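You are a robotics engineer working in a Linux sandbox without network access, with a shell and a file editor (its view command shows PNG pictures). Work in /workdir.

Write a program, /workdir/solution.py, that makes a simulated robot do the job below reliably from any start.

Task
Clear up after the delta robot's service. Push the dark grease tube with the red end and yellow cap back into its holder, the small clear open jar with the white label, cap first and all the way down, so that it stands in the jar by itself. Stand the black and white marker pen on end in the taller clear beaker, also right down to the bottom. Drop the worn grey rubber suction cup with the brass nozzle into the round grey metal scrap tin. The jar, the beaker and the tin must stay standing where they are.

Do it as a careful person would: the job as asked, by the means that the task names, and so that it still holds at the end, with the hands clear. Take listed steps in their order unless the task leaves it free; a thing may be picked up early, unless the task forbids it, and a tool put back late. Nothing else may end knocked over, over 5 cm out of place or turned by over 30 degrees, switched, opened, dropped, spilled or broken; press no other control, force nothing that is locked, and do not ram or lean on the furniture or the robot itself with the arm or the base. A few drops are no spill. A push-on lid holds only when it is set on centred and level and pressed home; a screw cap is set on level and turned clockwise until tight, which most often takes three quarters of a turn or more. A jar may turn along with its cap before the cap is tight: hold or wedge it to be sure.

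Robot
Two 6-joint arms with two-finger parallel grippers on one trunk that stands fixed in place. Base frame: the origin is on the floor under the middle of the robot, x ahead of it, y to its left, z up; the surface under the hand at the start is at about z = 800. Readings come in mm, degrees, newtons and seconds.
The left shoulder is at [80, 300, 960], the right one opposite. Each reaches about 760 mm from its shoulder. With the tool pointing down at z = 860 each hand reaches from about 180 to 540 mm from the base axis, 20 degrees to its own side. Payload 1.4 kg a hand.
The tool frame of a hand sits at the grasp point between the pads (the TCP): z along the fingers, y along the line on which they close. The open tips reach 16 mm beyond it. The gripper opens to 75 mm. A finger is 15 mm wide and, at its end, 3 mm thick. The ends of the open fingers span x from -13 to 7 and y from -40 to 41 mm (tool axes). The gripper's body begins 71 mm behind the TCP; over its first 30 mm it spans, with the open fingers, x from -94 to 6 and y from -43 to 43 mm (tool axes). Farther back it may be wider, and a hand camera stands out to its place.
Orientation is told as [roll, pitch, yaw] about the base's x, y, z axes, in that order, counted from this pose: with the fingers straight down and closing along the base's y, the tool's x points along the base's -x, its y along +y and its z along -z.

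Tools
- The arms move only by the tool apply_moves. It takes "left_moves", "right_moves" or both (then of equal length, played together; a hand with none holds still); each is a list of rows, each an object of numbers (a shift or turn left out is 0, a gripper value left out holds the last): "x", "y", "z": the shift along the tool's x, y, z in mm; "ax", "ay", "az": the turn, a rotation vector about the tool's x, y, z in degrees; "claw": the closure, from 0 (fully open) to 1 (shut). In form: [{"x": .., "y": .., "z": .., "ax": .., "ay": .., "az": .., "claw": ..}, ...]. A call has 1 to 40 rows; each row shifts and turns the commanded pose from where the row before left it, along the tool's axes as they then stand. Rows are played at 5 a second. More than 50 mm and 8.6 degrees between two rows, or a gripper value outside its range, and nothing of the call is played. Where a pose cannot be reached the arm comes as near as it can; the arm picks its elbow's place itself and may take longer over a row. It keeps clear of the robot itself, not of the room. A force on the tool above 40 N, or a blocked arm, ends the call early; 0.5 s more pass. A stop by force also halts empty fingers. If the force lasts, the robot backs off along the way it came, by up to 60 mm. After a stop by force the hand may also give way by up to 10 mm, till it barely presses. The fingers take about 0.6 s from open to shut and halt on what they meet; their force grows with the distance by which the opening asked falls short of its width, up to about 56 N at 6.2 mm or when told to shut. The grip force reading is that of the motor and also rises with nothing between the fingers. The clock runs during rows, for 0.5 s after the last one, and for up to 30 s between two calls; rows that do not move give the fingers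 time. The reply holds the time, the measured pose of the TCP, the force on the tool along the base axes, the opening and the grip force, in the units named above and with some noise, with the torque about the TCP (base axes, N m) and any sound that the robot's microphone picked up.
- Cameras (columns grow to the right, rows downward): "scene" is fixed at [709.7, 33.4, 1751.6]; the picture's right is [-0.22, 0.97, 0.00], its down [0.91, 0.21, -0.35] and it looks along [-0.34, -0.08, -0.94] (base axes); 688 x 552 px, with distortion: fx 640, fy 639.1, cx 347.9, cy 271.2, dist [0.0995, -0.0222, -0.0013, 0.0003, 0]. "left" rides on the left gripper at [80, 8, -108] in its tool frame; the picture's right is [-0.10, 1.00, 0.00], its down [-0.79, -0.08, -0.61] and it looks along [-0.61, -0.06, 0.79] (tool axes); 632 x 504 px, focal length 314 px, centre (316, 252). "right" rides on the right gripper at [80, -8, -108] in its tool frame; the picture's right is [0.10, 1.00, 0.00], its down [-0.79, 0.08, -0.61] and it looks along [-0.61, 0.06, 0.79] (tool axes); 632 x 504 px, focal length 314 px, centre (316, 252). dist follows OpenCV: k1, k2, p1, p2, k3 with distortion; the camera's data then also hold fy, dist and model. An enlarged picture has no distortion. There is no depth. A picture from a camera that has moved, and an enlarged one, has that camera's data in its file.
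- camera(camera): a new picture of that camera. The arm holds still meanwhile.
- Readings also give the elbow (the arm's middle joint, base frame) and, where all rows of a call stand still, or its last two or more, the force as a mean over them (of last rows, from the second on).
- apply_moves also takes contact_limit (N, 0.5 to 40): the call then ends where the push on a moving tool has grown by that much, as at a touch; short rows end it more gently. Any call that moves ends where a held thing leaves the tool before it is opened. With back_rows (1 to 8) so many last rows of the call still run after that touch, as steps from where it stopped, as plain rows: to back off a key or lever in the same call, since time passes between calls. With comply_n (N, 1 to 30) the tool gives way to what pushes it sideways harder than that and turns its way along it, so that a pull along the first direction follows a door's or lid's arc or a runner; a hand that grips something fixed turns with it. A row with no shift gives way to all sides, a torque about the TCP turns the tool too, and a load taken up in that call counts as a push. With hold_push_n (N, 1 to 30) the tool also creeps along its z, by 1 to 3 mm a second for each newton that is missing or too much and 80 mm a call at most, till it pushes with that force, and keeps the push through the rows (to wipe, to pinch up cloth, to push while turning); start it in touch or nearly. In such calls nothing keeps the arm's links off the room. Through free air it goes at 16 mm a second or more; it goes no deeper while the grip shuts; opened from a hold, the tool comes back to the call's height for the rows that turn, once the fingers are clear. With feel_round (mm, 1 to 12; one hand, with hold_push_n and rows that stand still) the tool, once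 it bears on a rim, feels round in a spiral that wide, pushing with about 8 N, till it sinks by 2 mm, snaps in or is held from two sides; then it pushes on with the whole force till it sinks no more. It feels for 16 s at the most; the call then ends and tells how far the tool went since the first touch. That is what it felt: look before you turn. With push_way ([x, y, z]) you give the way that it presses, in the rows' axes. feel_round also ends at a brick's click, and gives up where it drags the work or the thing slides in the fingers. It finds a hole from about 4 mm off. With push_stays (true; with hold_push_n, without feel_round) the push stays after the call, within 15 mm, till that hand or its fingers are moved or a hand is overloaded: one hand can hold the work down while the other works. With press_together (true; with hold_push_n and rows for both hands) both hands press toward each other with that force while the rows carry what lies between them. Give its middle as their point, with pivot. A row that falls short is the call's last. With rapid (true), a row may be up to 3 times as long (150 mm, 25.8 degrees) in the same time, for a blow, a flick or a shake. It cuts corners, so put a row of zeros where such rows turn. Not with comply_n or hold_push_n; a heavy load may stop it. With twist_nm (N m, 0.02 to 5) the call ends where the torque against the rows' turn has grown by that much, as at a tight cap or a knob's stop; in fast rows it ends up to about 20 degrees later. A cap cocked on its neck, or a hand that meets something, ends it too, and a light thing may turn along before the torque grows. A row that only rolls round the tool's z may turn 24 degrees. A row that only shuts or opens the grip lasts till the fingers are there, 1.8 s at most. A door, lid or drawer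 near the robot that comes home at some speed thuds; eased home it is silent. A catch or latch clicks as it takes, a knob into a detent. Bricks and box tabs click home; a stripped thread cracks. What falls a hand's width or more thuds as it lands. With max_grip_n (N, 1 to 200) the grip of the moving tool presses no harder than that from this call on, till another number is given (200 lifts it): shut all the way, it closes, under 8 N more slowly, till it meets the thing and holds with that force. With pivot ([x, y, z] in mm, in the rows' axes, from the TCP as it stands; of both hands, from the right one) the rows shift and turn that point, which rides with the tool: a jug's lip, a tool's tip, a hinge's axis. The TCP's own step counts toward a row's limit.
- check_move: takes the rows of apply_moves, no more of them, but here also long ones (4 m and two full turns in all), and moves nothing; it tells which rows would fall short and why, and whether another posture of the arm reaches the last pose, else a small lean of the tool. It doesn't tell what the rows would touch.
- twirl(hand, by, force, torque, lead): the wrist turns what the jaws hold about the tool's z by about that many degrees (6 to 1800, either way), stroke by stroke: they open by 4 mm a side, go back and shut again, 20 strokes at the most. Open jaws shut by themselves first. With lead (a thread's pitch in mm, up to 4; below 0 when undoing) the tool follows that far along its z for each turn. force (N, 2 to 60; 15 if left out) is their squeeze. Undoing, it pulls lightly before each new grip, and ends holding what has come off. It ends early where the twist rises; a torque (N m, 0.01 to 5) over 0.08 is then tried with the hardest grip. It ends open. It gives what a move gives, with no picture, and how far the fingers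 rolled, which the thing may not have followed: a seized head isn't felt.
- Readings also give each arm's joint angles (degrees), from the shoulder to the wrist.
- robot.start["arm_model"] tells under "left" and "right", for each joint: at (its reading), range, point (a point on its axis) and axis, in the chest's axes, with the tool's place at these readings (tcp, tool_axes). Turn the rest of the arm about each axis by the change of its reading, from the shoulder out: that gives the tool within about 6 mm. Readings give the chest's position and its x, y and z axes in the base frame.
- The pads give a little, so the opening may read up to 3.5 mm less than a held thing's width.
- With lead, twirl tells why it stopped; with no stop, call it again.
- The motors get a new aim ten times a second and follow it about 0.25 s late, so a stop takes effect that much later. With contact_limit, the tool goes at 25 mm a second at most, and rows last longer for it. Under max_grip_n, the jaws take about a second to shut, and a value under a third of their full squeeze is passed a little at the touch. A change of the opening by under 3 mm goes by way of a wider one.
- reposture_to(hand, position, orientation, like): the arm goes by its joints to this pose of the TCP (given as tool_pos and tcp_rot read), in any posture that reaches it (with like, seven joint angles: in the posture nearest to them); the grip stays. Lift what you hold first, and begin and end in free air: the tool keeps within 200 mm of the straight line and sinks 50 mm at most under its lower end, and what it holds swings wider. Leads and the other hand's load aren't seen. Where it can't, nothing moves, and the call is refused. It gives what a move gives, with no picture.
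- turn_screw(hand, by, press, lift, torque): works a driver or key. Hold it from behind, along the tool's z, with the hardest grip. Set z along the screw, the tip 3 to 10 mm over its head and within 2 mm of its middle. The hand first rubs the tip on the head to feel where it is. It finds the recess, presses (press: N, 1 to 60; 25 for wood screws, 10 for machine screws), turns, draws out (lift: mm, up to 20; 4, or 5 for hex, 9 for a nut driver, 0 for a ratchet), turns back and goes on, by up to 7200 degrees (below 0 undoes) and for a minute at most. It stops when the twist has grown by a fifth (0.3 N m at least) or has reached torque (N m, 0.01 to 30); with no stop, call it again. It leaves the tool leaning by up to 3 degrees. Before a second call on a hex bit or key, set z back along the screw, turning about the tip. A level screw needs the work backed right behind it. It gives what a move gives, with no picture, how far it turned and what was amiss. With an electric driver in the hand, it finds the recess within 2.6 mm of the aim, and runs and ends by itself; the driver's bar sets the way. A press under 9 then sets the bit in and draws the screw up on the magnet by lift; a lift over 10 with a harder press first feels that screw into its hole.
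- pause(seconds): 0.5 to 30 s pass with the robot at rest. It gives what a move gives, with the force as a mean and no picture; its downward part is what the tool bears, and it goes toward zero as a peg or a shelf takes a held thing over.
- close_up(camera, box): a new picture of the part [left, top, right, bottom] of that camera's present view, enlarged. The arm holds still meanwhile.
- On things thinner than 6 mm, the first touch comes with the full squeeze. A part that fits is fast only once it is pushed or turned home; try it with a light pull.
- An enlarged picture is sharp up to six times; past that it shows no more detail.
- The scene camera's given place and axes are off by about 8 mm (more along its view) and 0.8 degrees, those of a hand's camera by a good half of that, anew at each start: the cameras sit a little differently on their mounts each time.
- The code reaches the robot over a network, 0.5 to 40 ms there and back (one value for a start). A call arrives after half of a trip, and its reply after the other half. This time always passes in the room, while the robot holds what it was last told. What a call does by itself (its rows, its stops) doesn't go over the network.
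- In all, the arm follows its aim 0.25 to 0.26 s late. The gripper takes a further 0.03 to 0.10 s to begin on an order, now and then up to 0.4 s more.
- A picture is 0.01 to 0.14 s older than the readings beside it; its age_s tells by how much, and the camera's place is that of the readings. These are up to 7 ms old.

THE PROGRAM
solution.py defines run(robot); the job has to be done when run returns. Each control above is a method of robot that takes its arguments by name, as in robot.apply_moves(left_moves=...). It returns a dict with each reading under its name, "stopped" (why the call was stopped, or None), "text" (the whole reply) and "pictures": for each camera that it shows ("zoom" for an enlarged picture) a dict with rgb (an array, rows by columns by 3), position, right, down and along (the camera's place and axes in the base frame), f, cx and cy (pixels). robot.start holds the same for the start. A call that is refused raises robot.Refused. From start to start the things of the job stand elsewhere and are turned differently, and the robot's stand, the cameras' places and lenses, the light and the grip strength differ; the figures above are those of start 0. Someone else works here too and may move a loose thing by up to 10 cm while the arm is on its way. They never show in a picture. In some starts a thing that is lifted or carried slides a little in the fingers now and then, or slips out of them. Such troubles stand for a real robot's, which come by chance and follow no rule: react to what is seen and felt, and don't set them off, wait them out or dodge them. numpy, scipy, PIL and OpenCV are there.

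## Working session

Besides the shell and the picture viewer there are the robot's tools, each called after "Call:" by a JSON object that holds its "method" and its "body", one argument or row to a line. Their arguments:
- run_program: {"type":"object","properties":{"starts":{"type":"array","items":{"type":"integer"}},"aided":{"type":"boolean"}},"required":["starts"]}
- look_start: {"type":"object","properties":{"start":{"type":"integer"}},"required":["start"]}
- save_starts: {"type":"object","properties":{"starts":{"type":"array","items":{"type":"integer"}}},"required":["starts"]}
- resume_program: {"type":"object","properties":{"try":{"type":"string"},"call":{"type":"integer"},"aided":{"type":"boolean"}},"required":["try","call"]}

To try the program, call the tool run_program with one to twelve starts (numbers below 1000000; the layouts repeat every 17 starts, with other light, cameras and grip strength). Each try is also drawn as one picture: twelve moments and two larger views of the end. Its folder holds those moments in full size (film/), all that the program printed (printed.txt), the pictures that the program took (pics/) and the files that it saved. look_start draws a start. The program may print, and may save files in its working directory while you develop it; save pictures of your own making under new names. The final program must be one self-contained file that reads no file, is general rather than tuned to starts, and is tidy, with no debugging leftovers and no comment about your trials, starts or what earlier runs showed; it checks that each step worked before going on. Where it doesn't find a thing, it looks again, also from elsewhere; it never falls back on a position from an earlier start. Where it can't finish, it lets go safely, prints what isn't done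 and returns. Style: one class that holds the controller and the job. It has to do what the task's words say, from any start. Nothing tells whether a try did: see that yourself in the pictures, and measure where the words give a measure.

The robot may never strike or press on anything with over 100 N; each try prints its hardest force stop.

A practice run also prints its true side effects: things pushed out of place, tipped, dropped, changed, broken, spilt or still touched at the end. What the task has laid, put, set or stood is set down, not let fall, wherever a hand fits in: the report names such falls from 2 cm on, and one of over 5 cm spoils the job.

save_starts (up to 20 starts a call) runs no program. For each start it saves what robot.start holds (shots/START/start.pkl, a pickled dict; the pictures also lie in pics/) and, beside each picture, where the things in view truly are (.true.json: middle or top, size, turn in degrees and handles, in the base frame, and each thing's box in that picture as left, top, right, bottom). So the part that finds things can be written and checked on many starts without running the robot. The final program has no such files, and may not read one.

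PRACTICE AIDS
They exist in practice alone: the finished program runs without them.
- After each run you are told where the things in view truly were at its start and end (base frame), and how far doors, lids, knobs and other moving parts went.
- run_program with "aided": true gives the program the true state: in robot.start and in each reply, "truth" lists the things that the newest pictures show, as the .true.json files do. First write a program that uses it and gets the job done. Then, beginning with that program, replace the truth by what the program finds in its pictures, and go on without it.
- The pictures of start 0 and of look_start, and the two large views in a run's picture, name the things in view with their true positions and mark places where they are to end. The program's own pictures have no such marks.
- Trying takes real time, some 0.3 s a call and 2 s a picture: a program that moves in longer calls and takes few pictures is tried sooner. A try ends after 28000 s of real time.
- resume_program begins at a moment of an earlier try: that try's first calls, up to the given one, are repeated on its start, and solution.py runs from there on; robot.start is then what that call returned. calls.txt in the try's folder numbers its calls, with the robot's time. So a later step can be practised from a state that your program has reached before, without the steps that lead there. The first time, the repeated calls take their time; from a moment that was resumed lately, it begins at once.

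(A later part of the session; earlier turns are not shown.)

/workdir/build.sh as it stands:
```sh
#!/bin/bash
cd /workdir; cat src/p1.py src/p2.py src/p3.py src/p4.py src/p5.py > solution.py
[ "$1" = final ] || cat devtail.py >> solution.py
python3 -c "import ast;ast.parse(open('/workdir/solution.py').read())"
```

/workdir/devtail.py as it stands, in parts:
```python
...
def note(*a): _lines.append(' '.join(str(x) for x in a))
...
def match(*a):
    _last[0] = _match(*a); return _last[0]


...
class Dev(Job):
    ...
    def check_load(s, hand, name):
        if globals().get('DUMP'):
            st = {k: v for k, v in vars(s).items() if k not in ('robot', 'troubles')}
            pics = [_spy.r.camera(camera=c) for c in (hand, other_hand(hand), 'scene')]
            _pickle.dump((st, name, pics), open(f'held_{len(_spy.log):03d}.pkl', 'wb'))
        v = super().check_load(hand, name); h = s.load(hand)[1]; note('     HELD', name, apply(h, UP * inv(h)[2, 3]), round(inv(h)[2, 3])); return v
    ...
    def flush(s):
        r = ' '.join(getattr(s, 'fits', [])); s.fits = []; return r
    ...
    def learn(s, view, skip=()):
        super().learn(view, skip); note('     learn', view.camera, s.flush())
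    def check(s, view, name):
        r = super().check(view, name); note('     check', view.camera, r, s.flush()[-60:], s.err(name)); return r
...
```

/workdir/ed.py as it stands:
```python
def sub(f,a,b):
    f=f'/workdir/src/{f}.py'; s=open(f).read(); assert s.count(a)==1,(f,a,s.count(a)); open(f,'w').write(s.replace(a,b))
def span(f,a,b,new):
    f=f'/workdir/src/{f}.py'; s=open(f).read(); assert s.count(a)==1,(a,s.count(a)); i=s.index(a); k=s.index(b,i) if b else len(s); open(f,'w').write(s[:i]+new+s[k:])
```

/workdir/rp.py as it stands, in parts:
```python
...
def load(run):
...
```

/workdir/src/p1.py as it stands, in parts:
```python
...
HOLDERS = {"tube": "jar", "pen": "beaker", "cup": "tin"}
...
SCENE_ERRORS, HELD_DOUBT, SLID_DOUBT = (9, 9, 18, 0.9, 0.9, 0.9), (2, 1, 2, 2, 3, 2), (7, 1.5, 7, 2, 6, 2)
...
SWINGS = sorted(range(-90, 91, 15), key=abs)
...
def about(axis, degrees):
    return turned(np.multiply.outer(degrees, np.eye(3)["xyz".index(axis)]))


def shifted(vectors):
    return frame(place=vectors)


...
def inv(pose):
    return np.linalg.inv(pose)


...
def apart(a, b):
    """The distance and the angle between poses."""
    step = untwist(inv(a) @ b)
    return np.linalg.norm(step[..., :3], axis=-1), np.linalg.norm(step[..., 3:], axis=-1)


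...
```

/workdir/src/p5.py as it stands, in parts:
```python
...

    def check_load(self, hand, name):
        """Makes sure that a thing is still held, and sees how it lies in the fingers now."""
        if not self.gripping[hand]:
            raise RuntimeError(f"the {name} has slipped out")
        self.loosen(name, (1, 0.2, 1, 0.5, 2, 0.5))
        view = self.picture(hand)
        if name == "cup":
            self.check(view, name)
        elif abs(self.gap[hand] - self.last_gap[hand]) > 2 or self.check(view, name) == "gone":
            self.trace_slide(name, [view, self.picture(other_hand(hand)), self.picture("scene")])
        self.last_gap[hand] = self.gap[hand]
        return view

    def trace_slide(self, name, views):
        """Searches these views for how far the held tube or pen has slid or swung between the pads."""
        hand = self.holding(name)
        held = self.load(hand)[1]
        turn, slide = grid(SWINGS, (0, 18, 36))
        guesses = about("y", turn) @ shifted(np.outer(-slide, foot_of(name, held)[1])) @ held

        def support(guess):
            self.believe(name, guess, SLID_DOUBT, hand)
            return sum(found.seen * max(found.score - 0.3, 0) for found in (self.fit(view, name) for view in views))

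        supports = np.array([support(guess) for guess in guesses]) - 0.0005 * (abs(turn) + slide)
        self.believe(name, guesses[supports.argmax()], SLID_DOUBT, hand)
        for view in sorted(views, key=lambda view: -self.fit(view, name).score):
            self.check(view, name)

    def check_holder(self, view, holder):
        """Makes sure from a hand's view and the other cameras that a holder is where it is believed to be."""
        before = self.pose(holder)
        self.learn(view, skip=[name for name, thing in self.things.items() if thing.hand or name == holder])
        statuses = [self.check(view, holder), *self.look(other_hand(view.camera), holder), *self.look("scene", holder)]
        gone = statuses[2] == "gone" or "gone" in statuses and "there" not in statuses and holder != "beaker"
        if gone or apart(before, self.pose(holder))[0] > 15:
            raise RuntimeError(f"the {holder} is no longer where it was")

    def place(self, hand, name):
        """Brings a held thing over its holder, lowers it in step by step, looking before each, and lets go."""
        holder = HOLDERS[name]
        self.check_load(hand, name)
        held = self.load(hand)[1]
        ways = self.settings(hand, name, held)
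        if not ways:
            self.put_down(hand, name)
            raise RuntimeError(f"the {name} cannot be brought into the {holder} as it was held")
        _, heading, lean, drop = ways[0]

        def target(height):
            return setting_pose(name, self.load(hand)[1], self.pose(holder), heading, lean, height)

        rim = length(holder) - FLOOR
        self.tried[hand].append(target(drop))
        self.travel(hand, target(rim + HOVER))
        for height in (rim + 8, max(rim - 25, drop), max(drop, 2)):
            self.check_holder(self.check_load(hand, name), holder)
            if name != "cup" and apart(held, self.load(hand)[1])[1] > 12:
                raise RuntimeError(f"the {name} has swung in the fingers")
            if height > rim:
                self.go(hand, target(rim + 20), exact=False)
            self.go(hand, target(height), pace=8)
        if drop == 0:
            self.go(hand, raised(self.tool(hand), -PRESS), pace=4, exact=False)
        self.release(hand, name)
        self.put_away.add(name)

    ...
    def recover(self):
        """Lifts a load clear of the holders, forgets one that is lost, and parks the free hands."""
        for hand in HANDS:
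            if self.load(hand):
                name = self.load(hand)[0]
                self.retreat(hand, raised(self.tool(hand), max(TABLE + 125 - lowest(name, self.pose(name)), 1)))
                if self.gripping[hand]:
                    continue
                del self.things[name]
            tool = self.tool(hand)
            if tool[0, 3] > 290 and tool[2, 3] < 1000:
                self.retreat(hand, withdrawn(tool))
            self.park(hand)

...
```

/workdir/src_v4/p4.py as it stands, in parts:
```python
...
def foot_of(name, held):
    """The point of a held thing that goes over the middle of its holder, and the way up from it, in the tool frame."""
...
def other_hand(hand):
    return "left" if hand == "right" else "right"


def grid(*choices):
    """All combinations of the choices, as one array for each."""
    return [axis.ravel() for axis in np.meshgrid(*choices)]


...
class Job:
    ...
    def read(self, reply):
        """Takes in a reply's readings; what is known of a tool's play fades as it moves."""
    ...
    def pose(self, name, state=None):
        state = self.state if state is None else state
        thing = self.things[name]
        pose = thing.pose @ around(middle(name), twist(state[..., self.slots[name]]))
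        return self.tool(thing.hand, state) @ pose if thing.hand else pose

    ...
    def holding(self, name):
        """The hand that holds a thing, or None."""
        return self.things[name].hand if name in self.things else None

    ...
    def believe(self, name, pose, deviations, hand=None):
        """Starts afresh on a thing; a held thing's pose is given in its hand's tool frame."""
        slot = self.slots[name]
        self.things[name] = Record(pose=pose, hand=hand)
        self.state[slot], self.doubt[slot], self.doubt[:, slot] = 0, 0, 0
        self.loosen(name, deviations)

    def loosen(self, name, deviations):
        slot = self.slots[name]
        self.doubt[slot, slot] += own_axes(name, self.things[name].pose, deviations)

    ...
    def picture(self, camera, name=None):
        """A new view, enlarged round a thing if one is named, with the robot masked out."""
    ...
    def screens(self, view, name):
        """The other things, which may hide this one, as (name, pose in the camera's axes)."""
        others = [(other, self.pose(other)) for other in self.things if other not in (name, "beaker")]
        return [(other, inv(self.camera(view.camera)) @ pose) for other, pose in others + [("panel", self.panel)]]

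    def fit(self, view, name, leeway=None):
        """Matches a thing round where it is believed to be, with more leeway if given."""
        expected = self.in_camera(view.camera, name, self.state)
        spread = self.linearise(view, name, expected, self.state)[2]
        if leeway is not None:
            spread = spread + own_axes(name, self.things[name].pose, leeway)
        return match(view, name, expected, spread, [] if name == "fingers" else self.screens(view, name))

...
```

```bash
cd /workdir && cat src/p2.py && cat src/p3.py
```

```text
# Edges

def edge_kind(a, b):
    """How the edge between two paints shows: its kind, and +1 or -1 for the side that has more of it."""
    order = (("yellow", YELLOW), ("red", RED), ("black", DARK), ("grey", DARK), ("glass", DARK), ("print", EITHER))
    for paint, kind in order:
        if a != b and paint in (a, b) and {a, b} != {"red", "print"}:
            return kind, 1 if a == paint else -1
    return (EITHER, 1) if {a, b} == {"white", None} else (-1, 0)


def edges_of(name, points, across, kinds):
    """Edge points with their normals and kinds, weighted so that a rare kind counts for more."""
    weights = np.bincount(kinds)[kinds] ** -0.5 * np.where(kinds == EITHER, 0.7, 1)
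    return Record(points=points, across=across, kinds=kinds, weights=weights / weights.sum(),
                  floor=0.2 if name == "beaker" else 1)


@lru_cache(8192)
def outline(name, eye):
    """The edges of a thing as seen from eye, in its own axes."""
    eye = np.array(eye)
    if name == "fingers":
        lines = [(FINGER + [0, FULL_GAP / 2, 0]) * [1, side, 1] for side in (1, -1)]
        lines = np.stack([lines[0], lines[1][::-1]])
        along = np.repeat(np.diff(lines, axis=1).reshape(-1, 3), 4, 0)
        points = np.repeat(lines[:, :-1].reshape(-1, 3), 4, 0) + along * (np.arange(len(along))[:, None] % 4 + 0.5) / 4
        return edges_of(name, points, unit(np.cross(along, points - eye)), np.full(len(points), DARK))
    if name == "jar":
        points, tangents = circle(JAR_RING[1], JAR_RING[0], JAR_RING[0], 60)
        return edges_of(name, points, unit(np.cross(tangents, points - eye)), np.full(60, LINE))
    z, wide, thick = profile(name)
    parts = [circle(*row, int(12 + row[1] * 1.2)) for row in zip(z, wide, thick)]
    for i in np.flatnonzero(np.diff(z) > 3):
        low, tangents = circle(z[i], wide[i], thick[i], 180)
        along = circle(z[i + 1], wide[i + 1], thick[i + 1], 180)[0] - low
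        count = int(np.ceil((z[i + 1] - z[i]) / 6))
        for share in (np.arange(count) + 0.5) / count:
            points = low + share * along
            facing = (np.cross(tangents, along) * (eye - points)).sum(1) > 0
            limb = facing != np.roll(facing, 1)
            parts.append((points[limb], unit(along[limb])))
    points, tangents = (np.concatenate(part) for part in zip(*parts))
    across = unit(np.cross(tangents, points - eye))
    paints = [row[3] for row in SHAPES[name]] + [None]
    sides = [paint_seen(name, eye, points + way * across) for way in (0.7, -0.7)]
    kinds, signs = np.array([edge_kind(paints[a], paints[b]) for a, b in zip(*sides)]).T
    if name in OPAQUE_WALL:
        rim = (points[:, 2] == z[-1]) & (kinds < 0)
        kinds[rim], signs[rim] = EITHER, 1
    if name == "tin":
        floor, tangents = circle(TIN_FLOOR[1], TIN_FLOOR[0], TIN_FLOOR[0], 60)
        seen = ~hides(name, eye, floor)
        points, across = np.r_[points, floor[seen]], np.r_[across, unit(np.cross(floor - eye, tangents))[seen]]
        kinds, signs = np.r_[kinds, np.full(seen.sum(), DARK)], np.r_[signs, np.ones(seen.sum())]
    spots = np.round(unit(points - eye) * np.linalg.norm(eye - middle(name)) / 2)
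    keep = np.flatnonzero(kinds >= 0)
    keep = keep[np.unique(np.c_[spots, kinds][keep], axis=0, return_index=True)[1]]
    return edges_of(name, points[keep], (across * signs[:, None])[keep], kinds[keep])


def edges_seen(name, pose, rounding, others=()):
    """The outline of a thing at a pose in the camera's axes; what other things (name, pose) hide gets no weight."""
    eye = inv(pose)[:3, 3] - middle(name)
    step = 2 ** np.round(np.log2(np.linalg.norm(eye) * rounding))
    edges = outline(name, tuple(np.round(eye / step) * step + middle(name)))
    weights = edges.weights.copy()
    for other, place in others:
        weights[hides(other, inv(place)[:3, 3], apply(inv(place) @ pose, edges.points))] = 0
    return Record(**{**vars(edges), "weights": weights})


# Pictures

def make_view(picture):
    """A picture, scaled so that plain light surfaces read 1, with its camera and a mask of what is free to see."""
    rgb = picture["rgb"].astype(np.float32)
    sample = rgb[::4, ::4].reshape(-1, 3)
    tint = np.log(sample[:, ::2] + 8) - np.log(sample[:, 1:2] + 8)
    plain = sample[(np.abs(tint).max(1) < 0.25) & (sample[:, 1] > np.percentile(sample[:, 1], 55))]
    rgb /= np.median(plain, axis=0) if len(plain) > 50 else rgb.mean() + 1
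    free = np.zeros(rgb.shape[:2], np.uint8)
    free[3:-3, 3:-3] = 1
    axes = Rotation.from_matrix(np.c_[picture["right"], picture["down"], picture["along"]]).as_matrix()
    return Record(rgb=rgb, free=free, given=frame(axes, picture["position"]), f=picture["f"], cx=picture["cx"],
                  fy=picture.get("fy", picture["f"]), cy=picture["cy"], dist=picture.get("dist", np.zeros(5)))


def pixels(view, points):
    """Where points, given in the camera's axes, lie in its picture."""
    depth = np.maximum(points[..., 2], 1e-3)
    x, y = points[..., 0] / depth, points[..., 1] / depth
    k1, k2, p1, p2, k3 = view.dist
    r = np.minimum(x * x + y * y, 2.0)
    gain = 1 + r * (k1 + r * (k2 + r * k3))
    x, y = x * gain + 2 * p1 * x * y + p2 * (r + 2 * x * x), y * gain + p1 * (r + 2 * y * y) + 2 * p2 * x * y
    return np.clip(np.stack([view.f * x + view.cx - 0.5, view.fy * y + view.cy - 0.5], -1), -9000, 9000)


def cover(view, balls, margin):
    """Marks what the hull of these balls, given in the camera's axes, hides."""
    ways = unit(np.array(np.meshgrid(*[(-1, 0, 1)] * 3)).reshape(3, -1).T)
    points = (balls[:, None, :3] + (balls[:, None, 3:] + margin) * ways).reshape(-1, 3)
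    points = points[points[:, 2] > 10]
    if len(points):
        cv2.fillConvexPoly(view.free, cv2.convexHull(pixels(view, points).astype(np.int32)), 0)


def facing_sheet(centre):
    """A sheet through a point in the camera's axes, square to the line of sight."""
    z = unit(centre)
    x = unit(np.cross([0, 1, 0], z))
    return frame(np.c_[x, np.cross(z, x), z], centre)


def cut_out(view, sheet, half, grain):
    """The picture laid on a square sheet (a pose in the camera's axes), grain mm to a pixel, with its slopes."""
    size = int(half / grain)
    ticks = np.arange(-size, size + 1) * grain
    x, y = np.meshgrid(ticks, ticks)
    where = pixels(view, apply(sheet, np.stack([x, y, 0 * x], -1))).astype(np.float32)
    dense = np.clip(np.linalg.norm(where[size, size + 1] - where[size, size]), 0.1, 10)
    source = cv2.GaussianBlur(view.rgb, (0, 0), 0.45 * dense) if dense > 1.3 else view.rgb
    blur = max(1.0, 1.0 / dense)
    rgb = cv2.remap(source, where, None, cv2.INTER_CUBIC, borderMode=cv2.BORDER_REPLICATE)
    rgb = cv2.GaussianBlur(rgb, (0, 0), blur * 0.8)
    level = cv2.GaussianBlur(rgb.mean(2), (0, 0), 6 * blur) + 0.15
    mixed = rgb @ MIX.T
    dx, dy = (cv2.Sobel(mixed, cv2.CV_32F, *order) * (blur * 0.4) / level[..., None] for order in ((1, 0), (0, 1)))
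    width = max(blur * 0.7, 1.0 / grain)
    red = cv2.GaussianBlur(mixed[..., RED], (0, 0), width)
    bends = [cv2.Sobel(red, cv2.CV_32F, *order) * (width ** 2 * -1.5) / level for order in ((2, 0), (1, 1), (0, 2))]
    return Record(rgb=rgb, free=cv2.remap(view.free, where, None, cv2.INTER_NEAREST), dx=dx, dy=dy, bends=bends,
                  sheet=sheet, grain=grain, size=size, blur=blur, maps={})


def on_sheet(sheet, points):
    """Where points, given in the camera's axes, appear on a sheet."""
    back = inv(sheet)
    eye = back[:3, 3]
    rays = apply(back, points) - eye
    return eye[:2] - rays[..., :2] * eye[2] / rays[..., 2:]


def drawn(patch, pose, edges):
    """The places and the normals of edges in a patch."""
    points, across = apply(pose, edges.points), edges.across @ pose[:3, :3].T
    along = np.cross(unit(points), across)
    spots, ahead, aside = on_sheet(patch.sheet, np.stack([points, points + along, points + across]))
    normals = unit(ahead - spots)[:, ::-1] * [1, -1]
    return spots / patch.grain + patch.size, normals * np.sign((normals * (aside - spots)).sum(1))[:, None]


def response(patch, kind, nx, ny, floor, pick=lambda image: image):
    """How strong an edge of this kind and normal is, and how well it fits, from 0 to 1."""
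    if kind == LINE:
        xx, xy, yy = (pick(image) for image in patch.bends)
        strength = xx * nx * nx + 2 * xy * nx * ny + yy * ny * ny
        total = np.abs(xx + yy) + np.abs(xx + yy - strength)
    else:
        dx, dy = (pick(image[..., kind % EITHER]) for image in (patch.dx, patch.dy))
        strength, total = dx * nx + dy * ny, np.hypot(dx, dy)
        strength = np.abs(strength) if kind == EITHER else strength
    aligned = np.clip(strength / (total + 1e-6), 0, 1) ** 4
    return strength, aligned * total ** 2 / (total ** 2 + (floor * FAINT[kind]) ** 2)


def slide(patch, pose, edges, reach):
    """Slides edges over a patch by up to reach; gives the best score and its shift along the sheet."""
    spots, normals = drawn(patch, pose, edges)
    ways = np.round(np.arctan2(normals[:, 1], normals[:, 0]) / (np.pi / 8)).astype(int) % 16
    reach = int(reach / patch.grain)
    total = np.zeros((2 * reach + 1, 2 * reach + 1), np.float32)
    inside = (np.abs(spots - patch.size).max(1) < patch.size - reach) & (edges.weights > 0)
    rows = np.c_[np.round(spots), ways, edges.kinds][inside].astype(int).tolist()
    for (x, y, way, kind), weight in zip(rows, edges.weights[inside].tolist()):
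        key = kind, way, edges.floor
        if key not in patch.maps:
            fit = response(patch, kind, float(np.cos(way * np.pi / 8)), float(np.sin(way * np.pi / 8)), edges.floor)[1]
            patch.maps[key] = np.where(patch.free > 0, cv2.dilate(fit, np.ones((2, 2))), 0.25).astype(np.float32)
        total += weight * patch.maps[key][y - reach:y + reach + 1, x - reach:x + reach + 1]
    y, x = np.unravel_index(total.argmax(), total.shape)
    return total[y, x] + 0.25 * edges.weights[~inside].sum(), np.array([x - reach, y - reach, 0]) * patch.grain


def trace(patch, pose, edges, reach):
    """Looks for each edge within reach; gives the planes through the camera that hold it, its fit and its weight."""
    spots, normals = drawn(patch, pose, edges)
    reach = max(reach / patch.grain, 1.5 * patch.blur)
    steps = np.linspace(-reach, reach, 2 * int(reach * 2) + 1)
    where = (spots[:, None] + steps[:, None] * normals[:, None]).astype(np.float32)
    strength, fit = np.zeros((2,) + where.shape[:2])
    for kind in set(edges.kinds):
        own = edges.kinds == kind
        strength[own], fit[own] = response(patch, kind, normals[own, :1], normals[own, 1:], edges.floor,
                                           lambda image: cv2.remap(image, where[own], None, cv2.INTER_LINEAR))
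    free = cv2.remap(patch.free, where, None, cv2.INTER_NEAREST)[:, len(steps) // 2]
    left, centre, right = strength[:, :-2], strength[:, 1:-1], strength[:, 2:]
    peaks = ((centre >= left) & (centre > right)) * fit[:, 1:-1]
    best = (peaks * np.sqrt(np.abs(centre)) / (1 + (steps[1:-1] / reach) ** 2)).argmax(1)
    left, centre, right, peaks = (a[np.arange(len(best)), best] for a in (left, centre, right, peaks))
    fraction = np.clip(0.5 * (right - left) / (2 * centre - left - right + 1e-9), -1, 1)
    found = spots + (steps[best + 1] + (steps[1] - steps[0]) * fraction)[:, None] * normals
    ends = [apply(patch.sheet, np.c_[(p - patch.size) * patch.grain, np.zeros(len(p))])
            for p in (found, found + normals[:, ::-1] * [1, -1])]
    return unit(np.cross(*ends)), peaks, edges.weights * free


def own_axes(name, pose, deviations):
    """The covariance, in a thing's own axes, of deviations along and about the axes that its pose is given in."""
    axes = np.kron(np.eye(2), pose[:3, :3])
    doubt = axes.T * np.square(deviations) @ axes
    if name != "tube":
        doubt[5], doubt[:, 5], doubt[5, 5] = 0, 0, 0.01
    return doubt


def sight_doubt(name, pose):
    """The covariance of a thing's apparent distance from a camera, which its size tells only roughly."""
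    sight = np.r_[0.02 * (inv(pose)[:3, 3] - middle(name)), 0, 0, 0]
    return np.outer(sight, sight)


def match(view, name, expected, doubt, others=()):
    """Fits a thing near its expected pose in the camera's axes, within doubt (a covariance about its middle).

    Gives the pose, how firmly the edges hold it and which way they pull, the share of them in sight and their score.
    """
    centre = middle(name)
    spot = apply(expected, centre)
    if spot[2] < 30 or np.abs(pixels(view, spot) / view.free.shape[::-1] - 0.5).max() > 0.75:
        return Record(seen=0, score=0)
    sheet = facing_sheet(spot)
    aside = sheet[:3, :2].T @ expected[:3, :3]
    edges = edges_seen(name, expected, 0.05, others)
    spots = on_sheet(sheet, apply(expected, edges.points))
    size = min(np.abs(spots).max() * 1.15 + 10, 180)
    reach = min(3 * np.sqrt(np.linalg.eigvalsh(aside @ doubt[:3, :3] @ aside.T).max()) + 3, 110)
    patch = cut_out(view, sheet, size + reach, 1.5)
    firmness = np.linalg.inv(doubt)

    def posed(change):
        return expected @ around(centre, twist(change))

    draws = np.random.default_rng(0).standard_normal((12, 6)) @ np.linalg.cholesky(doubt).T
    draws[:, :3] -= draws[:, :3] @ aside.T @ aside
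    smear = np.percentile(np.abs(on_sheet(sheet, apply(posed(draws), edges.points)) - spots), 90)
    change, scale = np.zeros(6), 1.0
    while True:
        tried = []
        for guess in change + scale * np.r_[np.zeros((1, 6)), draws, -draws][:25 if smear * scale > 1.5 else 1]:
            pose = posed(guess)
            score, shift = slide(patch, pose, edges if smear < 8 else edges_seen(name, pose, 0.15, others), reach)
            guess[:3] += shift[:2] @ aside * np.linalg.norm(apply(pose, centre)) / np.linalg.norm(spot)
            tried.append((score - 0.002 * min(guess @ firmness @ guess, 50), guess))
        change, scale, reach = max(tried, key=lambda entry: entry[0])[1], scale * 0.45, min(reach, 4 + smear * scale)
        if smear * scale < 1.5:
            break

    pose = posed(change)
    noise = max(0.5, 0.6 * np.linalg.norm(spot) / view.f)
    patch = cut_out(view, facing_sheet(apply(pose, centre)), size, 0.6)
    for reach in (3, 2, 1.5, 1.2):
        edges = edges_seen(name, pose, 0.02, others)
        planes, fit, weights = trace(patch, pose, edges, reach)
        for _ in range(3):
            misses, normals = (apply(pose, edges.points) * planes).sum(1), planes @ pose[:3, :3]
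            slopes = np.c_[normals, np.radians(np.cross(edges.points - centre, normals))]
            trust = 12 * weights * fit ** 2 / (noise ** 2 + (misses / reach * 1.5) ** 2)
            held_by, pull = slopes.T * trust @ slopes, -slopes.T @ (trust * misses)
            change = untwist(around(-centre, inv(expected) @ pose))
            step = np.linalg.solve(held_by + firmness, pull - firmness @ change)
            pose = pose @ around(centre, twist(step))
    score = (weights * fit / (1 + (misses / (2 * noise)) ** 4)).sum() / (weights.sum() + 0.03)
    return Record(pose=pose, firmness=held_by, pull=pull - held_by @ step, seen=weights.sum(), score=score)


def tray_coloured(rgb):
    red, green, blue = np.moveaxis(rgb, -1, 0)
    return (red > 1.6 * green + 0.05) | (blue > 1.12 * green + 0.05)


def is_tray(view, name, pose):
    """Whether a match at this pose in the camera's axes shows a tray's colour where the thing has none."""
    z, wide, thick = profile(name)
    heights = np.linspace(2, z[-1] - 2, 24)
    rings = zip(heights, 0.6 * np.interp(heights, z, wide), 0.6 * np.interp(heights, z, thick))
    points = np.concatenate([circle(*ring, 6)[0] for ring in rings])
    plain = np.array([row[3] != "red" for row in SHAPES[name]])[paint_seen(name, inv(pose)[:3, 3], points)]
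    where = pixels(view, apply(pose, points)).astype(np.float32)[None]
    return (tray_coloured(cv2.remap(view.rgb, where, None, cv2.INTER_LINEAR)[0]) & plain).mean() > 0.18


def sweep(view, camera, name, poses):
    """Tries a thing in these resting poses all over the workspace; yields the places, best first."""
    (near, far), (right, left) = WORKSPACE
    height = poses[0, 2, 3] + poses[0, 2, 2] * length(name) / 2
    sheet = inv(camera) @ shifted([(near + far) / 2, (right + left) / 2, height])
    patch = cut_out(view, sheet, (left - right) / 2 + 200, 2.0)
    relief = np.abs(apply(poses[0], outline(name, (300, 300, 900)).points)[:, 2] - height).max()
    reach = np.clip(3 * (camera[2, 3] - height) / (relief + 1), 15, 100)
    found = []
    for x in np.arange(near + reach, far + reach, 2 * reach):
        for y in np.arange(right + reach, left + reach, 2 * reach):
            cell = np.round(on_sheet(sheet, apply(inv(camera), [x, y, height])) / patch.grain).astype(int) + patch.size
            span = int(reach / patch.grain)
            if patch.free[cell[1] - span:cell[1] + span, cell[0] - span:cell[0] + span].any():
                for pose in inv(camera) @ shifted([x, y, 0]) @ poses:
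                    score, shift = slide(patch, pose, edges_seen(name, pose, 0.15), reach + 2)
                    found.append((score, shifted(shift) @ camera @ pose))
    places = []
    for _, pose in sorted(found, key=lambda entry: -entry[0]):
        spot = apply(pose, middle(name))
        if sum(np.linalg.norm(spot - apply(other, middle(name))) < 25 for other in places) < min(len(poses), 2):
            places.append(pose)
            yield pose


# Arms

def motions(arm, angles):
    """How each link has moved from where the arm's model has it, at these joint angles."""
    links = around(arm.points, turned((angles - arm.at)[..., None] * arm.axes))
    for joint in range(1, 6):
        links[..., joint, :, :] = links[..., joint - 1, :, :] @ links[..., joint, :, :]
    return links


def tool_at(arm, angles):
    return motions(arm, angles)[..., 5, :, :] @ arm.tool


def make_arm(model, chest):
    """The six real joints of an arm, restated with the tool straight down so that all axes lie along the base's."""
    at, limits, points, axes = (np.delete(np.array(model[key], float), 2, 0)
                                for key in ("at", "range", "point", "axis"))
    axes_of_tool = Rotation.from_matrix(np.transpose(model["tool_axes"])).as_matrix()
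    arm = Record(at=at, points=points + chest, axes=unit(axes), tool=frame(axes_of_tool, np.add(model["tcp"], chest)))
    square = np.array([0, 30, 90, 60, 90, 0.0])
    links = motions(arm, square)
    points = apply(links, arm.points[:, None])[:, 0]
    points[4:] = points[5, 0], points[0, 1], points[4, 2]
    return Record(at=square, points=points, axes=np.round((links[:, :3, :3] @ arm.axes[..., None])[..., 0]),
                  tool=links[5] @ arm.tool, limits=limits)


def solve(arm, poses):
    """The joint angles, elbow up, that bring the tool to these poses."""
    motion = poses @ inv(arm.tool)
    wrist = apply(motion, arm.points[5]) - arm.points[0]
    swing = np.degrees(np.arctan2(wrist[..., 1], wrist[..., 0]))
    rest = about("z", -swing) @ motion
    tip = np.arctan2(rest[..., 0, 2], rest[..., 2, 2])
    side, roll = -np.arcsin(np.clip(rest[..., 1, 2], -1, 1)), np.arctan2(rest[..., 1, 0], rest[..., 1, 1])
    flat = (arm.points - arm.points[0]) @ [1, 0, 1j]
    upper, fore, last = np.diff(flat[1:5])
    span = np.hypot(wrist[..., 0], wrist[..., 1]) + 1j * wrist[..., 2] - last * np.exp(-1j * tip) - flat[1]
    bend = np.arccos(np.clip((abs(span) ** 2 - abs(upper) ** 2 - abs(fore) ** 2) / (2 * abs(upper * fore)), -1, 1))
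    elbow = bend + np.angle(fore / upper)
    shoulder = np.angle((upper + fore * np.exp(-1j * elbow)) / span)
    turns = np.stack([np.radians(swing), shoulder, elbow, tip - shoulder - elbow, side, roll], -1)
    return arm.at + np.degrees(turns) * arm.axes.sum(1)


def slack(arm, angles):
    """How many degrees are left to the nearest joint limit or to a nearly straight elbow."""
    straight = angles[..., 2] - arm.at[2] - np.degrees(np.angle(np.divide(*np.diff(arm.points[3:0:-1] @ [1, 0, 1j]))))
    return np.minimum(np.minimum(angles - arm.limits[:, 0], arm.limits[:, 1] - angles).min(-1), (straight - 15) / 2)


def torques(arm, angles):
    """The torque of the arm's own weight on each joint, in N m."""
    links = motions(arm, angles)
    hand = apply(arm.tool, [-40, 0, -85])
    centres = np.r_[arm.points[:1], (arm.points[1:3] + arm.points[2:4]) / 2, arm.points[4:], [hand]]
    centres, points = (apply(links, p[:, None])[:, 0] / 1000 for p in (centres, arm.points))
    weights = np.outer(LINK_MASSES, -9.81 * UP)
    return np.array([np.cross(centres[j:] - points[j], weights[j:]).sum(0) @ links[j, :3, :3] @ arm.axes[j]
                     for j in range(6)])


def hand_parts(gap):
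    """The convex parts of a hand in its tool frame, each as balls (x, y, z, radius)."""
    parts = []
    for side in (1, -1):
        rods = [np.linspace((tip, 3, 13, 3), (root, 12, -60, 12), 8)
                for tip, root in ((4, -5), (0, -28), (-2, -50), (-3, -72))]
        parts.append((np.concatenate(rods) + [0, gap / 2, 0, 0]) * [1, side, 1, 1])
    body = [(x, y, -88, 20) for x in (-13, -44, -74) for y in (-32, 0, 32)]
    motor, stalk = [(-44, 0, -125, 35), (-44, 0, -167, 38)], np.linspace((5, 0, -128, 11), (62, 0, -118, 11), 4)
    return parts + [np.array(part, float) for part in (body, motor, stalk, [(*HAND_CAMERA, 20)])]


def placed(pose, balls):
    """Balls (x, y, z, radius) moved by a pose."""
    centres = apply(pose, balls[..., :3])
    return np.concatenate([centres, np.broadcast_to(balls[..., 3:], centres.shape[:-1] + (1,))], -1)


def arm_parts(arm, angles, gap):
    """The convex parts of an arm and its hand in the base frame."""
    links = motions(arm, angles)
    parts = [placed(links[..., 5, :, :] @ arm.tool, part) for part in hand_parts(gap)]
    for joint, count in ((1, 5), (2, 7), (3, 2)):
        rod = np.c_[np.linspace(arm.points[joint], arm.points[joint + 1], count), np.full(count, 40)]
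        parts.append(placed(links[..., joint, :, :], rod))
    return parts
```

```bash
cd /workdir && cat devtail.py && cat mkres2.py && cat t54.py && cat ed.py && cat sh.sh && ls runs | tail -20
```

```text
# ---- development harness ----
import pickle as _pickle, time as _time, traceback as _tb, builtins as _b
np.set_printoptions(precision=1, suppress=True, linewidth=200)
_NAMES = {'grease tube': 'tube', 'nut jar': 'jar', 'marker pen': 'pen', 'water beaker': 'beaker', 'worn suction cup': 'cup', 'scrap tin': 'tin'}
_lines = []
def note(*a): _lines.append(' '.join(str(x) for x in a))
def print(*a):
    note('PRINT', *a); _b.print(len(_spy.log) - 1, *a)


_last = [None]; _match = match
def match(*a):
    _last[0] = _match(*a); return _last[0]


class Spy:
    def __init__(s, robot):
        s.r = robot; s.Refused = robot.Refused; s.log = [('start', None, robot.start)]; s.truth = {}
        s.start = robot.start; s.take(robot.start)
    def take(s, o):
        for t in o.get('truth', []):
            if t['name'] in _NAMES: s.truth[_NAMES[t['name']]] = t
    def __getattr__(s, name):
        def call(**k):
            o = getattr(s.r, name)(**k); s.take(o)
            c = dict(o); c.pop('text', None)
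            if o.get('pictures'):
                c['pictures'] = {a: {**p, 'rgb': None} for a, p in o['pictures'].items()}
            s.log.append((name, k, c)); n = len(s.log) - 1
            if name == 'apply_moves':
                h = 'left' if 'left_moves' in k else 'right'
                extra = [l for l in o['text'].split('\n') if 'reach' in l or not l.startswith(('left', 'right', 'chest', 'time'))]
                note(f'#{n} move', h, len(k[h + '_moves']), 'rows t', o['time'], 'pos', np.array(o[h + '_tool_pos']), 'F', np.array(o[h + '_force']), 'gap', o[h + '_finger_gap'], o[h + '_finger_force'], o['stopped'] or '', extra or '')
            else: note(f'#{n}', name, k)
            return o
        return call


class Dev(Job):
    def err(s, name):
        t = _spy.truth.get(name)
        if t is None or name not in s.things: return ''
        p = s.pose(name)
        return f"err {apply(p, middle(name)) - t['centre']} tilt {np.degrees(np.arccos(np.clip(p[2, 2], -1, 1))):.0f}/{t['tilt']}"
    def fit(s, view, name, leeway=None):
        f = super().fit(view, name, leeway)
        if f.seen > 0.2: s.fits = getattr(s, 'fits', []) + [f"{name}{'+' if leeway else ''} {f.score:.2f}/{f.seen:.2f}"]
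        return f
    def bring(s, name):
        try: super().bring(name)
        except s.troubles as e: print('TROUBLE', str(e)[:110]); raise
    def is_done(s, name):
        try: return super().is_done(name)
        except s.troubles as e: print('TROUBLE2', str(e)[:110]); raise
    def check_load(s, hand, name):
        if globals().get('DUMP'):
            st = {k: v for k, v in vars(s).items() if k not in ('robot', 'troubles')}
            pics = [_spy.r.camera(camera=c) for c in (hand, other_hand(hand), 'scene')]
            _pickle.dump((st, name, pics), open(f'held_{len(_spy.log):03d}.pkl', 'wb'))
        v = super().check_load(hand, name); h = s.load(hand)[1]; note('     HELD', name, apply(h, UP * inv(h)[2, 3]), round(inv(h)[2, 3])); return v
    def put_down(s, hand, name):
        print('PUTDOWN', name); super().put_down(hand, name)
    def flush(s):
        r = ' '.join(getattr(s, 'fits', [])); s.fits = []; return r
    def absorb(s, view, name, found, gate=30):
        r = super().absorb(view, name, found, gate)
        if not r: note('     gated', name)
        return r
    def learn(s, view, skip=()):
        super().learn(view, skip); note('     learn', view.camera, s.flush())
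    def check(s, view, name):
        r = super().check(view, name); note('     check', view.camera, r, s.flush()[-60:], s.err(name)); return r
    def trace_slide(s, name, views):
        h = s.load(s.holding(name))[1]; super().trace_slide(name, views); s.flush()
        print('SLIDE', name, untwist(s.load(s.holding(name))[1] @ inv(h)), s.err(name))
    def confirm(s, camera, name, pose, dev, least):
        r = super().confirm(camera, name, pose, dev, least); note('     confirm', name, r, f'{_last[0].score:.2f}/{_last[0].seen:.2f}', apply(pose, middle(name)), s.err(name)); return r
    def candidates(s, view, name, poses, dev, **k):
        r = super().candidates(view, name, poses, dev, **k); note('     cands', name, [(round(float(a), 2), *[int(v) for v in apply(p, middle(name))]) for a, p in r[:4]]); return r
    def is_inside(s, name):
        r = super().is_inside(name); note('INSIDE', name, r, s.err(name)); return r
    def pick(s, name, g):
        note('GRASP', name, {k: (round(float(v), 1) if k != 'hand' else v) for k, v in vars(g).items() if k != 'held'}, np.array(s.settings(g.hand, name, g.held)[:1]), s.err(name)); super().pick(name, g)
    def follow(s, hand, path, pace, *a, **k):
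        try: super().follow(hand, path, pace, *a, **k)
        finally: note('     reached', hand, 'off', untwist(inv(path[-1]) @ s.tool(hand)), 'lead', untwist(inv(s.reading[hand]) @ s.aim[hand]))
    def release(s, hand, name):
        note('RELEASE', name, s.err(name), 'truth', _spy.truth.get(name, {}).get('centre'), 'holder', s.err(HOLDERS[name])); super().release(hand, name)


def run(robot):
    global _spy
    _spy = Spy(robot); t = _time.process_time()
    try:
        Dev(_spy).run()
    except Exception:
        note(_tb.format_exc()); _b.print(_tb.format_exc()[-900:])
    _b.print('calls', len(_spy.log), 'cpu', round(_time.process_time() - t))
    open('notes.txt', 'w').write('\n'.join(_lines))
    _spy.log[0] = ('start', None, {**robot.start, 'pictures': {a: {**p, 'rgb': None} for a, p in robot.start['pictures'].items()}})
    _pickle.dump(_spy.log, open('log.pkl', 'wb'))
import rp,pickle,base64,zlib,os,sys
st,=rp.states(sys.argv[1],int(sys.argv[2]))
for v in st['lenses'].values(): v.rgb=None
blob=base64.b64encode(zlib.compress(pickle.dumps(st))).decode()
os.system('./build.sh')
open('solution.py','a').write(f'''

def run(robot):
    global _spy
    import base64, zlib
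    _spy = Spy(robot)
    j = Dev.__new__(Dev); vars(j).update(_pickle.loads(zlib.decompress(base64.b64decode("{blob}"))))
    j.robot = _spy; j.troubles = RuntimeError, np.linalg.LinAlgError, robot.Refused
    j.read(robot.start)
    try:
        for n in {sys.argv[3:]}: print(n, j.stow(n))
    except Exception:
        note(_tb.format_exc()); _b.print(_tb.format_exc()[-900:])
    open('notes.txt', 'w').write('\\n'.join(_lines))
''')
import sys,re,copy,time,glob,pickle,numpy as np,rp
from multiprocessing import Pool
from t52 import *
def sup(j,V,name,sw):
    held=j.load(j.holding(name))[1]; ch=inv(held)@about('y',sw)@held; t=[]
    for v in V:
        e=j.in_camera(v.camera,name,j.state); sp=j.linearise(v,name,e,j.state)[2]
        f=match(v,name,e@ch,sp,j.screens(v,name)); t.append(f.seen*max(f.score-.3,0))
    return t
SW=(-16,-8,0,8,16)
def one(run):
    S=steps(run); L=rp.load(run); out=run[9:]
    for n,name in S[::3]+S[1::3]:
        j=rp.job_at(Job,run,n-1); j.read(L[n-1][2]); j.loosen(name,(1,.2,1,.5,2,.5)); V=views(j,L,n); j.check(V[0],name)
        s=np.array([sup(j,V,name,sw) for sw in SW]).sum(1)
        out+=f' {name[0].upper()}:'+','.join(f'{100*v:.0f}' for v in s)
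    return out
if __name__=='__main__':
    for f in sorted(glob.glob('runs/032_start3108/held_*.pkl')):
        st,name,pics=pickle.load(open(f,'rb')); j=Job.__new__(Job); vars(j).update(st)
        V=[j.masked(make_view(p),c) for o in pics for c,p in o['pictures'].items()]
        j.loosen(name,(1,.2,1,.5,2,.5)); t=time.time()
        print(f[-7:],(100*np.array([sup(j,V,name,sw) for sw in SW])).round().T.tolist(),round(time.time()-t,1))
    runs=sorted(p.split('/')[1] for p in glob.glob('runs/030_*') if '3108' not in p)
    with Pool(2) as p:
        for o in p.imap(one,runs): print(o,flush=True)
def sub(f,a,b):
    f=f'/workdir/src/{f}.py'; s=open(f).read(); assert s.count(a)==1,(f,a,s.count(a)); open(f,'w').write(s.replace(a,b))
def span(f,a,b,new):
    f=f'/workdir/src/{f}.py'; s=open(f).read(); assert s.count(a)==1,(a,s.count(a)); i=s.index(a); k=s.index(b,i) if b else len(s); open(f,'w').write(s[:i]+new+s[k:])
#!/bin/bash
# sh.sh run from to : notes between call numbers
awk -v a=$2 -v b=$3 '/^#/{n=substr($1,2)+0} n>=a&&n<=b' runs/$1/notes.txt | cut -c1-${4:-170}
025_start2048
026_start2048
027_start3001
027_start3005
028_start2048
029_start2048
030_start3100
030_start3101
030_start3102
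030_start3103
030_start3104
030_start3105
030_start3106
030_start3107
030_start3108
030_start3109
030_start3110
030_start3111
031_start3108
032_start3108
```

```bash
cd /workdir && cp -r src src_v5pre && python3 - <<'E'
from ed import *
sub('p4','''    def fit(self, view, name, leeway=None):
        """Matches a thing round where it is believed to be, with more leeway if given."""
''','''    def fit(self, view, name, leeway=None, change=np.eye(4)):
        """Matches a thing round where it is believed to be, with more leeway or a change of its pose if given."""
''')
sub('p4','''        return match(view, name, expected, spread, [] if name == "fingers" else self.screens(view, name))''',
'''        return match(view, name, expected @ change, spread, [] if name == "fingers" else self.screens(view, name))''')
span('p5','    def check_load(self, hand, name):','    def place(self, hand, name):','''    def check_load(self, hand, name):
        """Makes sure that a thing is still held and sees how it lies in the fingers now; gives the views taken."""
        if not self.gripping[hand]:
            raise RuntimeError(f"the {name} has slipped out")
        self.loosen(name, (1, 0.2, 1, 0.5, 2, 0.5))
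        views = [self.picture(camera) for camera in (hand, other_hand(hand), "scene")]
        if name == "cup":
            self.check(views[0], name)
        elif abs(self.gap[hand] - self.last_gap[hand]) > 2 or self.has_shifted(name, views):
            self.trace_slide(name, views)
        self.last_gap[hand] = self.gap[hand]
        return views

    def support(self, name, views, swing=0):
        """How well these views bear out a held thing's pose, swung by so much between the pads."""
        held = self.load(self.holding(name))[1]
        fits = [self.fit(view, name, change=inv(held) @ about("y", swing) @ held) for view in views]
        return sum(found.seen * max(found.score - 0.3, 0) for found in fits)

    def has_shifted(self, name, views):
        """Whether its own hand's view misses a held thing, or all views together show it better at another angle."""
        if self.check(views[0], name) == "gone":
            return True
        return max(self.support(name, views, swing) for swing in (-16, -8, 8, 16)) > self.support(name, views) + 0.1

    def trace_slide(self, name, views):
        """Searches these views for how far the held tube or pen has slid or swung between the pads."""
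        hand = self.holding(name)
        held = self.load(hand)[1]
        turn, slide = grid(SWINGS, (0, 18, 36))
        guesses = about("y", turn) @ shifted(np.outer(-slide, foot_of(name, held)[1])) @ held
        supports = -0.0005 * (abs(turn) + slide)
        for i, guess in enumerate(guesses):
            self.believe(name, guess, SLID_DOUBT, hand)
            supports[i] += self.support(name, views)
        self.believe(name, guesses[supports.argmax()], SLID_DOUBT, hand)
        for view in sorted(views, key=lambda view: -self.fit(view, name).score):
            self.check(view, name)

    def check_holder(self, name, views):
        """Makes sure from the views of its hand, the other hand and the scene that a thing's holder has stayed put."""
        holder = HOLDERS[name]
        before, statuses = self.pose(holder), []
        for view in views:
            self.learn(view, skip=[holder, name] if view is views[0] else [holder])
            statuses.append(self.check(view, holder))
        gone = statuses[2] == "gone" or "gone" in statuses and "there" not in statuses and holder != "beaker"
        if gone or apart(before, self.pose(holder))[0] > 15:
            raise RuntimeError(f"the {holder} is no longer where it was")

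''')
sub('p5','self.check_holder(self.check_load(hand, name), holder)','self.check_holder(name, self.check_load(hand, name))')
sub('p5','''                if self.gripping[hand]:
                    continue
''','''                if self.gripping[hand]:
                    self.loosen(name, SLID_DOUBT)
                    continue
''')
s=open('devtail.py').read()
s=s.replace('''    def fit(s, view, name, leeway=None):
        f = super().fit(view, name, leeway)
''','''    def support(s, name, views, swing=0):
        r = super().support(name, views, swing); s.flush(); s.sups = getattr(s, 'sups', []) + [round(100 * r)]; return r
    def has_shifted(s, name, views):
        s.sups = []; r = super().has_shifted(name, views); note('     SWING', name, r, s.sups); return r
    def fit(s, view, name, leeway=None, **k):
        f = super().fit(view, name, leeway, **k)
''')
open('devtail.py','w').write(s)
E
./build.sh && awk 'length>120' src/*.py; python3 mkres2.py 030_start3108 61 tube; cat t42.py | head -60
```

```text
from tp import *
def one(s):
    st=pickle.load(open(f'shots/{s}/start.pkl','rb'))
    t=json.load(open(glob.glob(f'shots/{s}/pics/*scene.true.json')[0])); t=t if isinstance(t,list) else t['things']
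    truth={NAMES[x['name']]:true_pose(x) for x in t if x['name'] in NAMES}
    j=Job(Record(start=st,Refused=ValueError)); v=j.masked(make_view(st['pictures']['scene']),'scene')
    j.panel=panel_in(v,j.camera('scene')); out={}
    for name in ("jar", "tin", "cup", "pen", "tube", "beaker"):
        if name not in truth: continue
        ranked=[]
        for poses in resting(name)[:1 if name!='beaker' else None]:
            places=sweep(v,j.camera('scene'),name,poses)
            places=list(islice((p for p in places if j.is_plausible(v,name,p)),8))
            cam,scr=j.camera('scene'),j.screens(v,name)
            for p in places:
                e=inv(cam)@p; f=match(v,name,e,own_axes(name,p,(2,2,.3,.7,.7,7))+sight_doubt(name,e),scr)
                if f.seen>0.35 and j.is_plausible(v,name,cam@f.pose):
                    d=np.linalg.norm((apply(settled(name,p),middle(name))-apply(truth[name],middle(name)))[:2])
                    ranked.append((float(f.score),float(f.seen),float(d),p))
        tr=max([r for r in ranked if r[2]<45],default=None,key=lambda r:r[0]); fa=max([r for r in ranked if r[2]>=45 and r[1]>0.6],default=None,key=lambda r:r[0])
        out[name]=(tr and tr[:3],fa and (*fa[:2],*apply(fa[3],middle(name))[:2].round()))
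        if tr: j.believe(name,settled(name,tr[3]),(4,4,.3,.3,.3,5))
    return out
for s in sys.argv[1:]: pickle.dump(one(s),open(f'tmp/sc_{s}.pkl','wb'))
```

Call:
{"method": "resume_program", "body": {
  "try": "030_start3108",
  "call": 61,
  "aided": true
}}

```text
start 3108: the program ran to its end; ended at 219 s after 68 calls; force stops 0; side effects: none; picture: runs/033_start3108/film.png
truly, at the start (base frame, mm): grease tube middle [420.0, 200.0, 875.0], turned -90.0 degrees; nut jar middle [480.0, 70.0, 834.0], turned -90.0 degrees; worn suction cup middle [539.0, -204.0, 823.0], turned 130.0 degrees; scrap tin middle [616.0, -93.0, 830.0], turned 4.0 degrees; marker pen middle [370.0, -70.0, 809.0], turned -90.0 degrees; water beaker middle [479.0, -96.0, 850.0], turned 101.0 degrees; down key middle [538.0, -292.0, 867.0], slid to -0.0 (shut 0.0, open 4.0); up key middle [608.0, -292.0, 867.0], slid to -0.0 (shut 0.0, open 4.0); red reject tray middle [590.0, 350.0, 815.0], turned -93.0 degrees; jog-right key middle [574.0, -428.0, 867.0], slid to -0.0 (shut 0.0, open 4.0); home key middle [538.0, -480.0, 867.0], slid to -0.0 (shut 0.0, open 4.0); in key middle [616.0, -385.0, 867.0], slid to -0.0 (shut 0.0, open 4.0); sample tile middle [590.0, 185.0, 809.0], turned -89.0 degrees; blue tile tray middle [590.0, 185.0, 815.0], turned -88.0 degrees; spray bottle middle [550.0, 510.0, 935.0], turned -10.0 degrees; turn key middle [602.0, -480.0, 867.0], slid to -0.0 (shut 0.0, open 4.0)
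truly, at the end (base frame, mm): grease tube middle [483.0, 68.0, 879.0], turned 59.0 degrees; nut jar middle [480.0, 70.0, 834.0], turned -90.0 degrees; worn suction cup middle [539.0, -204.0, 823.0], turned 130.0 degrees; scrap tin middle [616.0, -93.0, 830.0], turned 4.0 degrees; marker pen middle [370.0, -70.0, 809.0], turned -90.0 degrees; water beaker middle [479.0, -96.0, 850.0], turned 101.0 degrees; down key middle [538.0, -292.0, 867.0], slid to -0.0 (shut 0.0, open 4.0); out key middle [530.0, -385.0, 867.0], slid to -0.0 (shut 0.0, open 4.0); spray bottle trigger middle [514.0, 516.0, 1025.0], turned to -0.0 degrees (shut 0.0, open 20.0); jog-left key middle [574.0, -342.0, 867.0], slid to -0.0 (shut 0.0, open 4.0); home key middle [538.0, -480.0, 867.0], slid to -0.0 (shut 0.0, open 4.0); jog-right key middle [574.0, -428.0, 867.0], slid to -0.0 (shut 0.0, open 4.0); up key middle [608.0, -292.0, 867.0], slid to -0.0 (shut 0.0, open 4.0); spray bottle middle [550.0, 510.0, 935.0], turned -10.0 degrees; red reject tray middle [590.0, 350.0, 815.0], turned -93.0 degrees; sample tile middle [590.0, 185.0, 809.0], turned -89.0 degrees
truly, parts that move: down key slides from 0 (shut) to 4 (open) mm: -0 at the start, -0 to -0 on the way, -0 at the end; up key slides from 0 (shut) to 4 (open) mm: -0 at the start, -0 to -0 on the way, -0 at the end; jog-right key slides from 0 (shut) to 4 (open) mm: -0 at the start, -0 to -0 on the way, -0 at the end; home key slides from 0 (shut) to 4 (open) mm: -0 at the start, -0 to -0 on the way, -0 at the end; in key slides from 0 (shut) to 4 (open) mm: -0 at the start, -0 to -0 on the way, -0 at the end; turn key slides from 0 (shut) to 4 (open) mm: -0 at the start, -0 to -0 on the way, -0 at the end; out key slides from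 0 (shut) to 4 (open) mm: -0 at the start, -0 to -0 on the way, -0 at the end; spray bottle trigger turns from 0 (shut) to 20 (open) degrees: -0 at the start, -0 to -0 on the way, -0 at the end
19 PUTDOWN tube
25 TROUBLE the tube cannot be brought into the jar as it was held
49 SLIDE tube [-1.9 -0.2  9.1  0.3 -9.  -0.6] err [-12.2  -3.1   2.5] tilt 10/10
68 tube None
```

```bash
cd /workdir && grep -E "SWING|PRINT|HELD|RELEASE|GRASP|INSIDE" runs/033_start3108/notes.txt | cut -c1-230
```

```text
GRASP tube {'cost': 17.6, 'hand': 'left', 'heading': 326.7, 'pitch': -5.0, 'roll': 0.0, 'hold': 105.0, 'gap': 75.0} [] err [-15.5  -1.6   3.3] tilt 98/96
     SWING tube False [6, 4, 5, 10, 46]
     HELD tube [-2.  -0.5  9.8] 102
PRINT PUTDOWN tube
RELEASE tube err [-15.3  -0.4  -0.2] tilt 97/96 truth [385.0, 280.0, 810.0] holder err [-12.8  -1.1   0.1] tilt 0/0
PRINT TROUBLE the tube cannot be brought into the jar as it was held
GRASP tube {'cost': 21.0, 'hand': 'left', 'heading': -93.2, 'pitch': -15.0, 'roll': 0.0, 'hold': 105.0, 'gap': 75.0} [[  0. -30.   0.   0.]] err [-15.   -0.3  -0.2] tilt 98/96
     SWING tube False [22, 21, 25, 23, 42]
     HELD tube [-1.7 -0.2  9.6] 106
     SWING tube True [22, 65, 15, 5, 11]
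PRINT SLIDE tube [-1.9 -0.2  9.1  0.3 -9.  -0.6] err [-12.2  -3.1   2.5] tilt 10/10
     HELD tube [-6.1 -0.3 16.3] 108
     SWING tube False [0, 0, 0, 0, 53]
     HELD tube [-5.4 -0.3 13.9] 108
     SWING tube False [0, 1, 4, 0, 48]
     HELD tube [-5.2 -0.4 13.5] 108
RELEASE tube err [-14.1  -0.8   1.4] tilt 1/1 truth [483.0, 69.0, 879.0] holder err [-13.   -0.8   0.1] tilt 0/0
INSIDE tube True err [-12.8  -0.8   0.2] tilt 1/0
PRINT tube None
```

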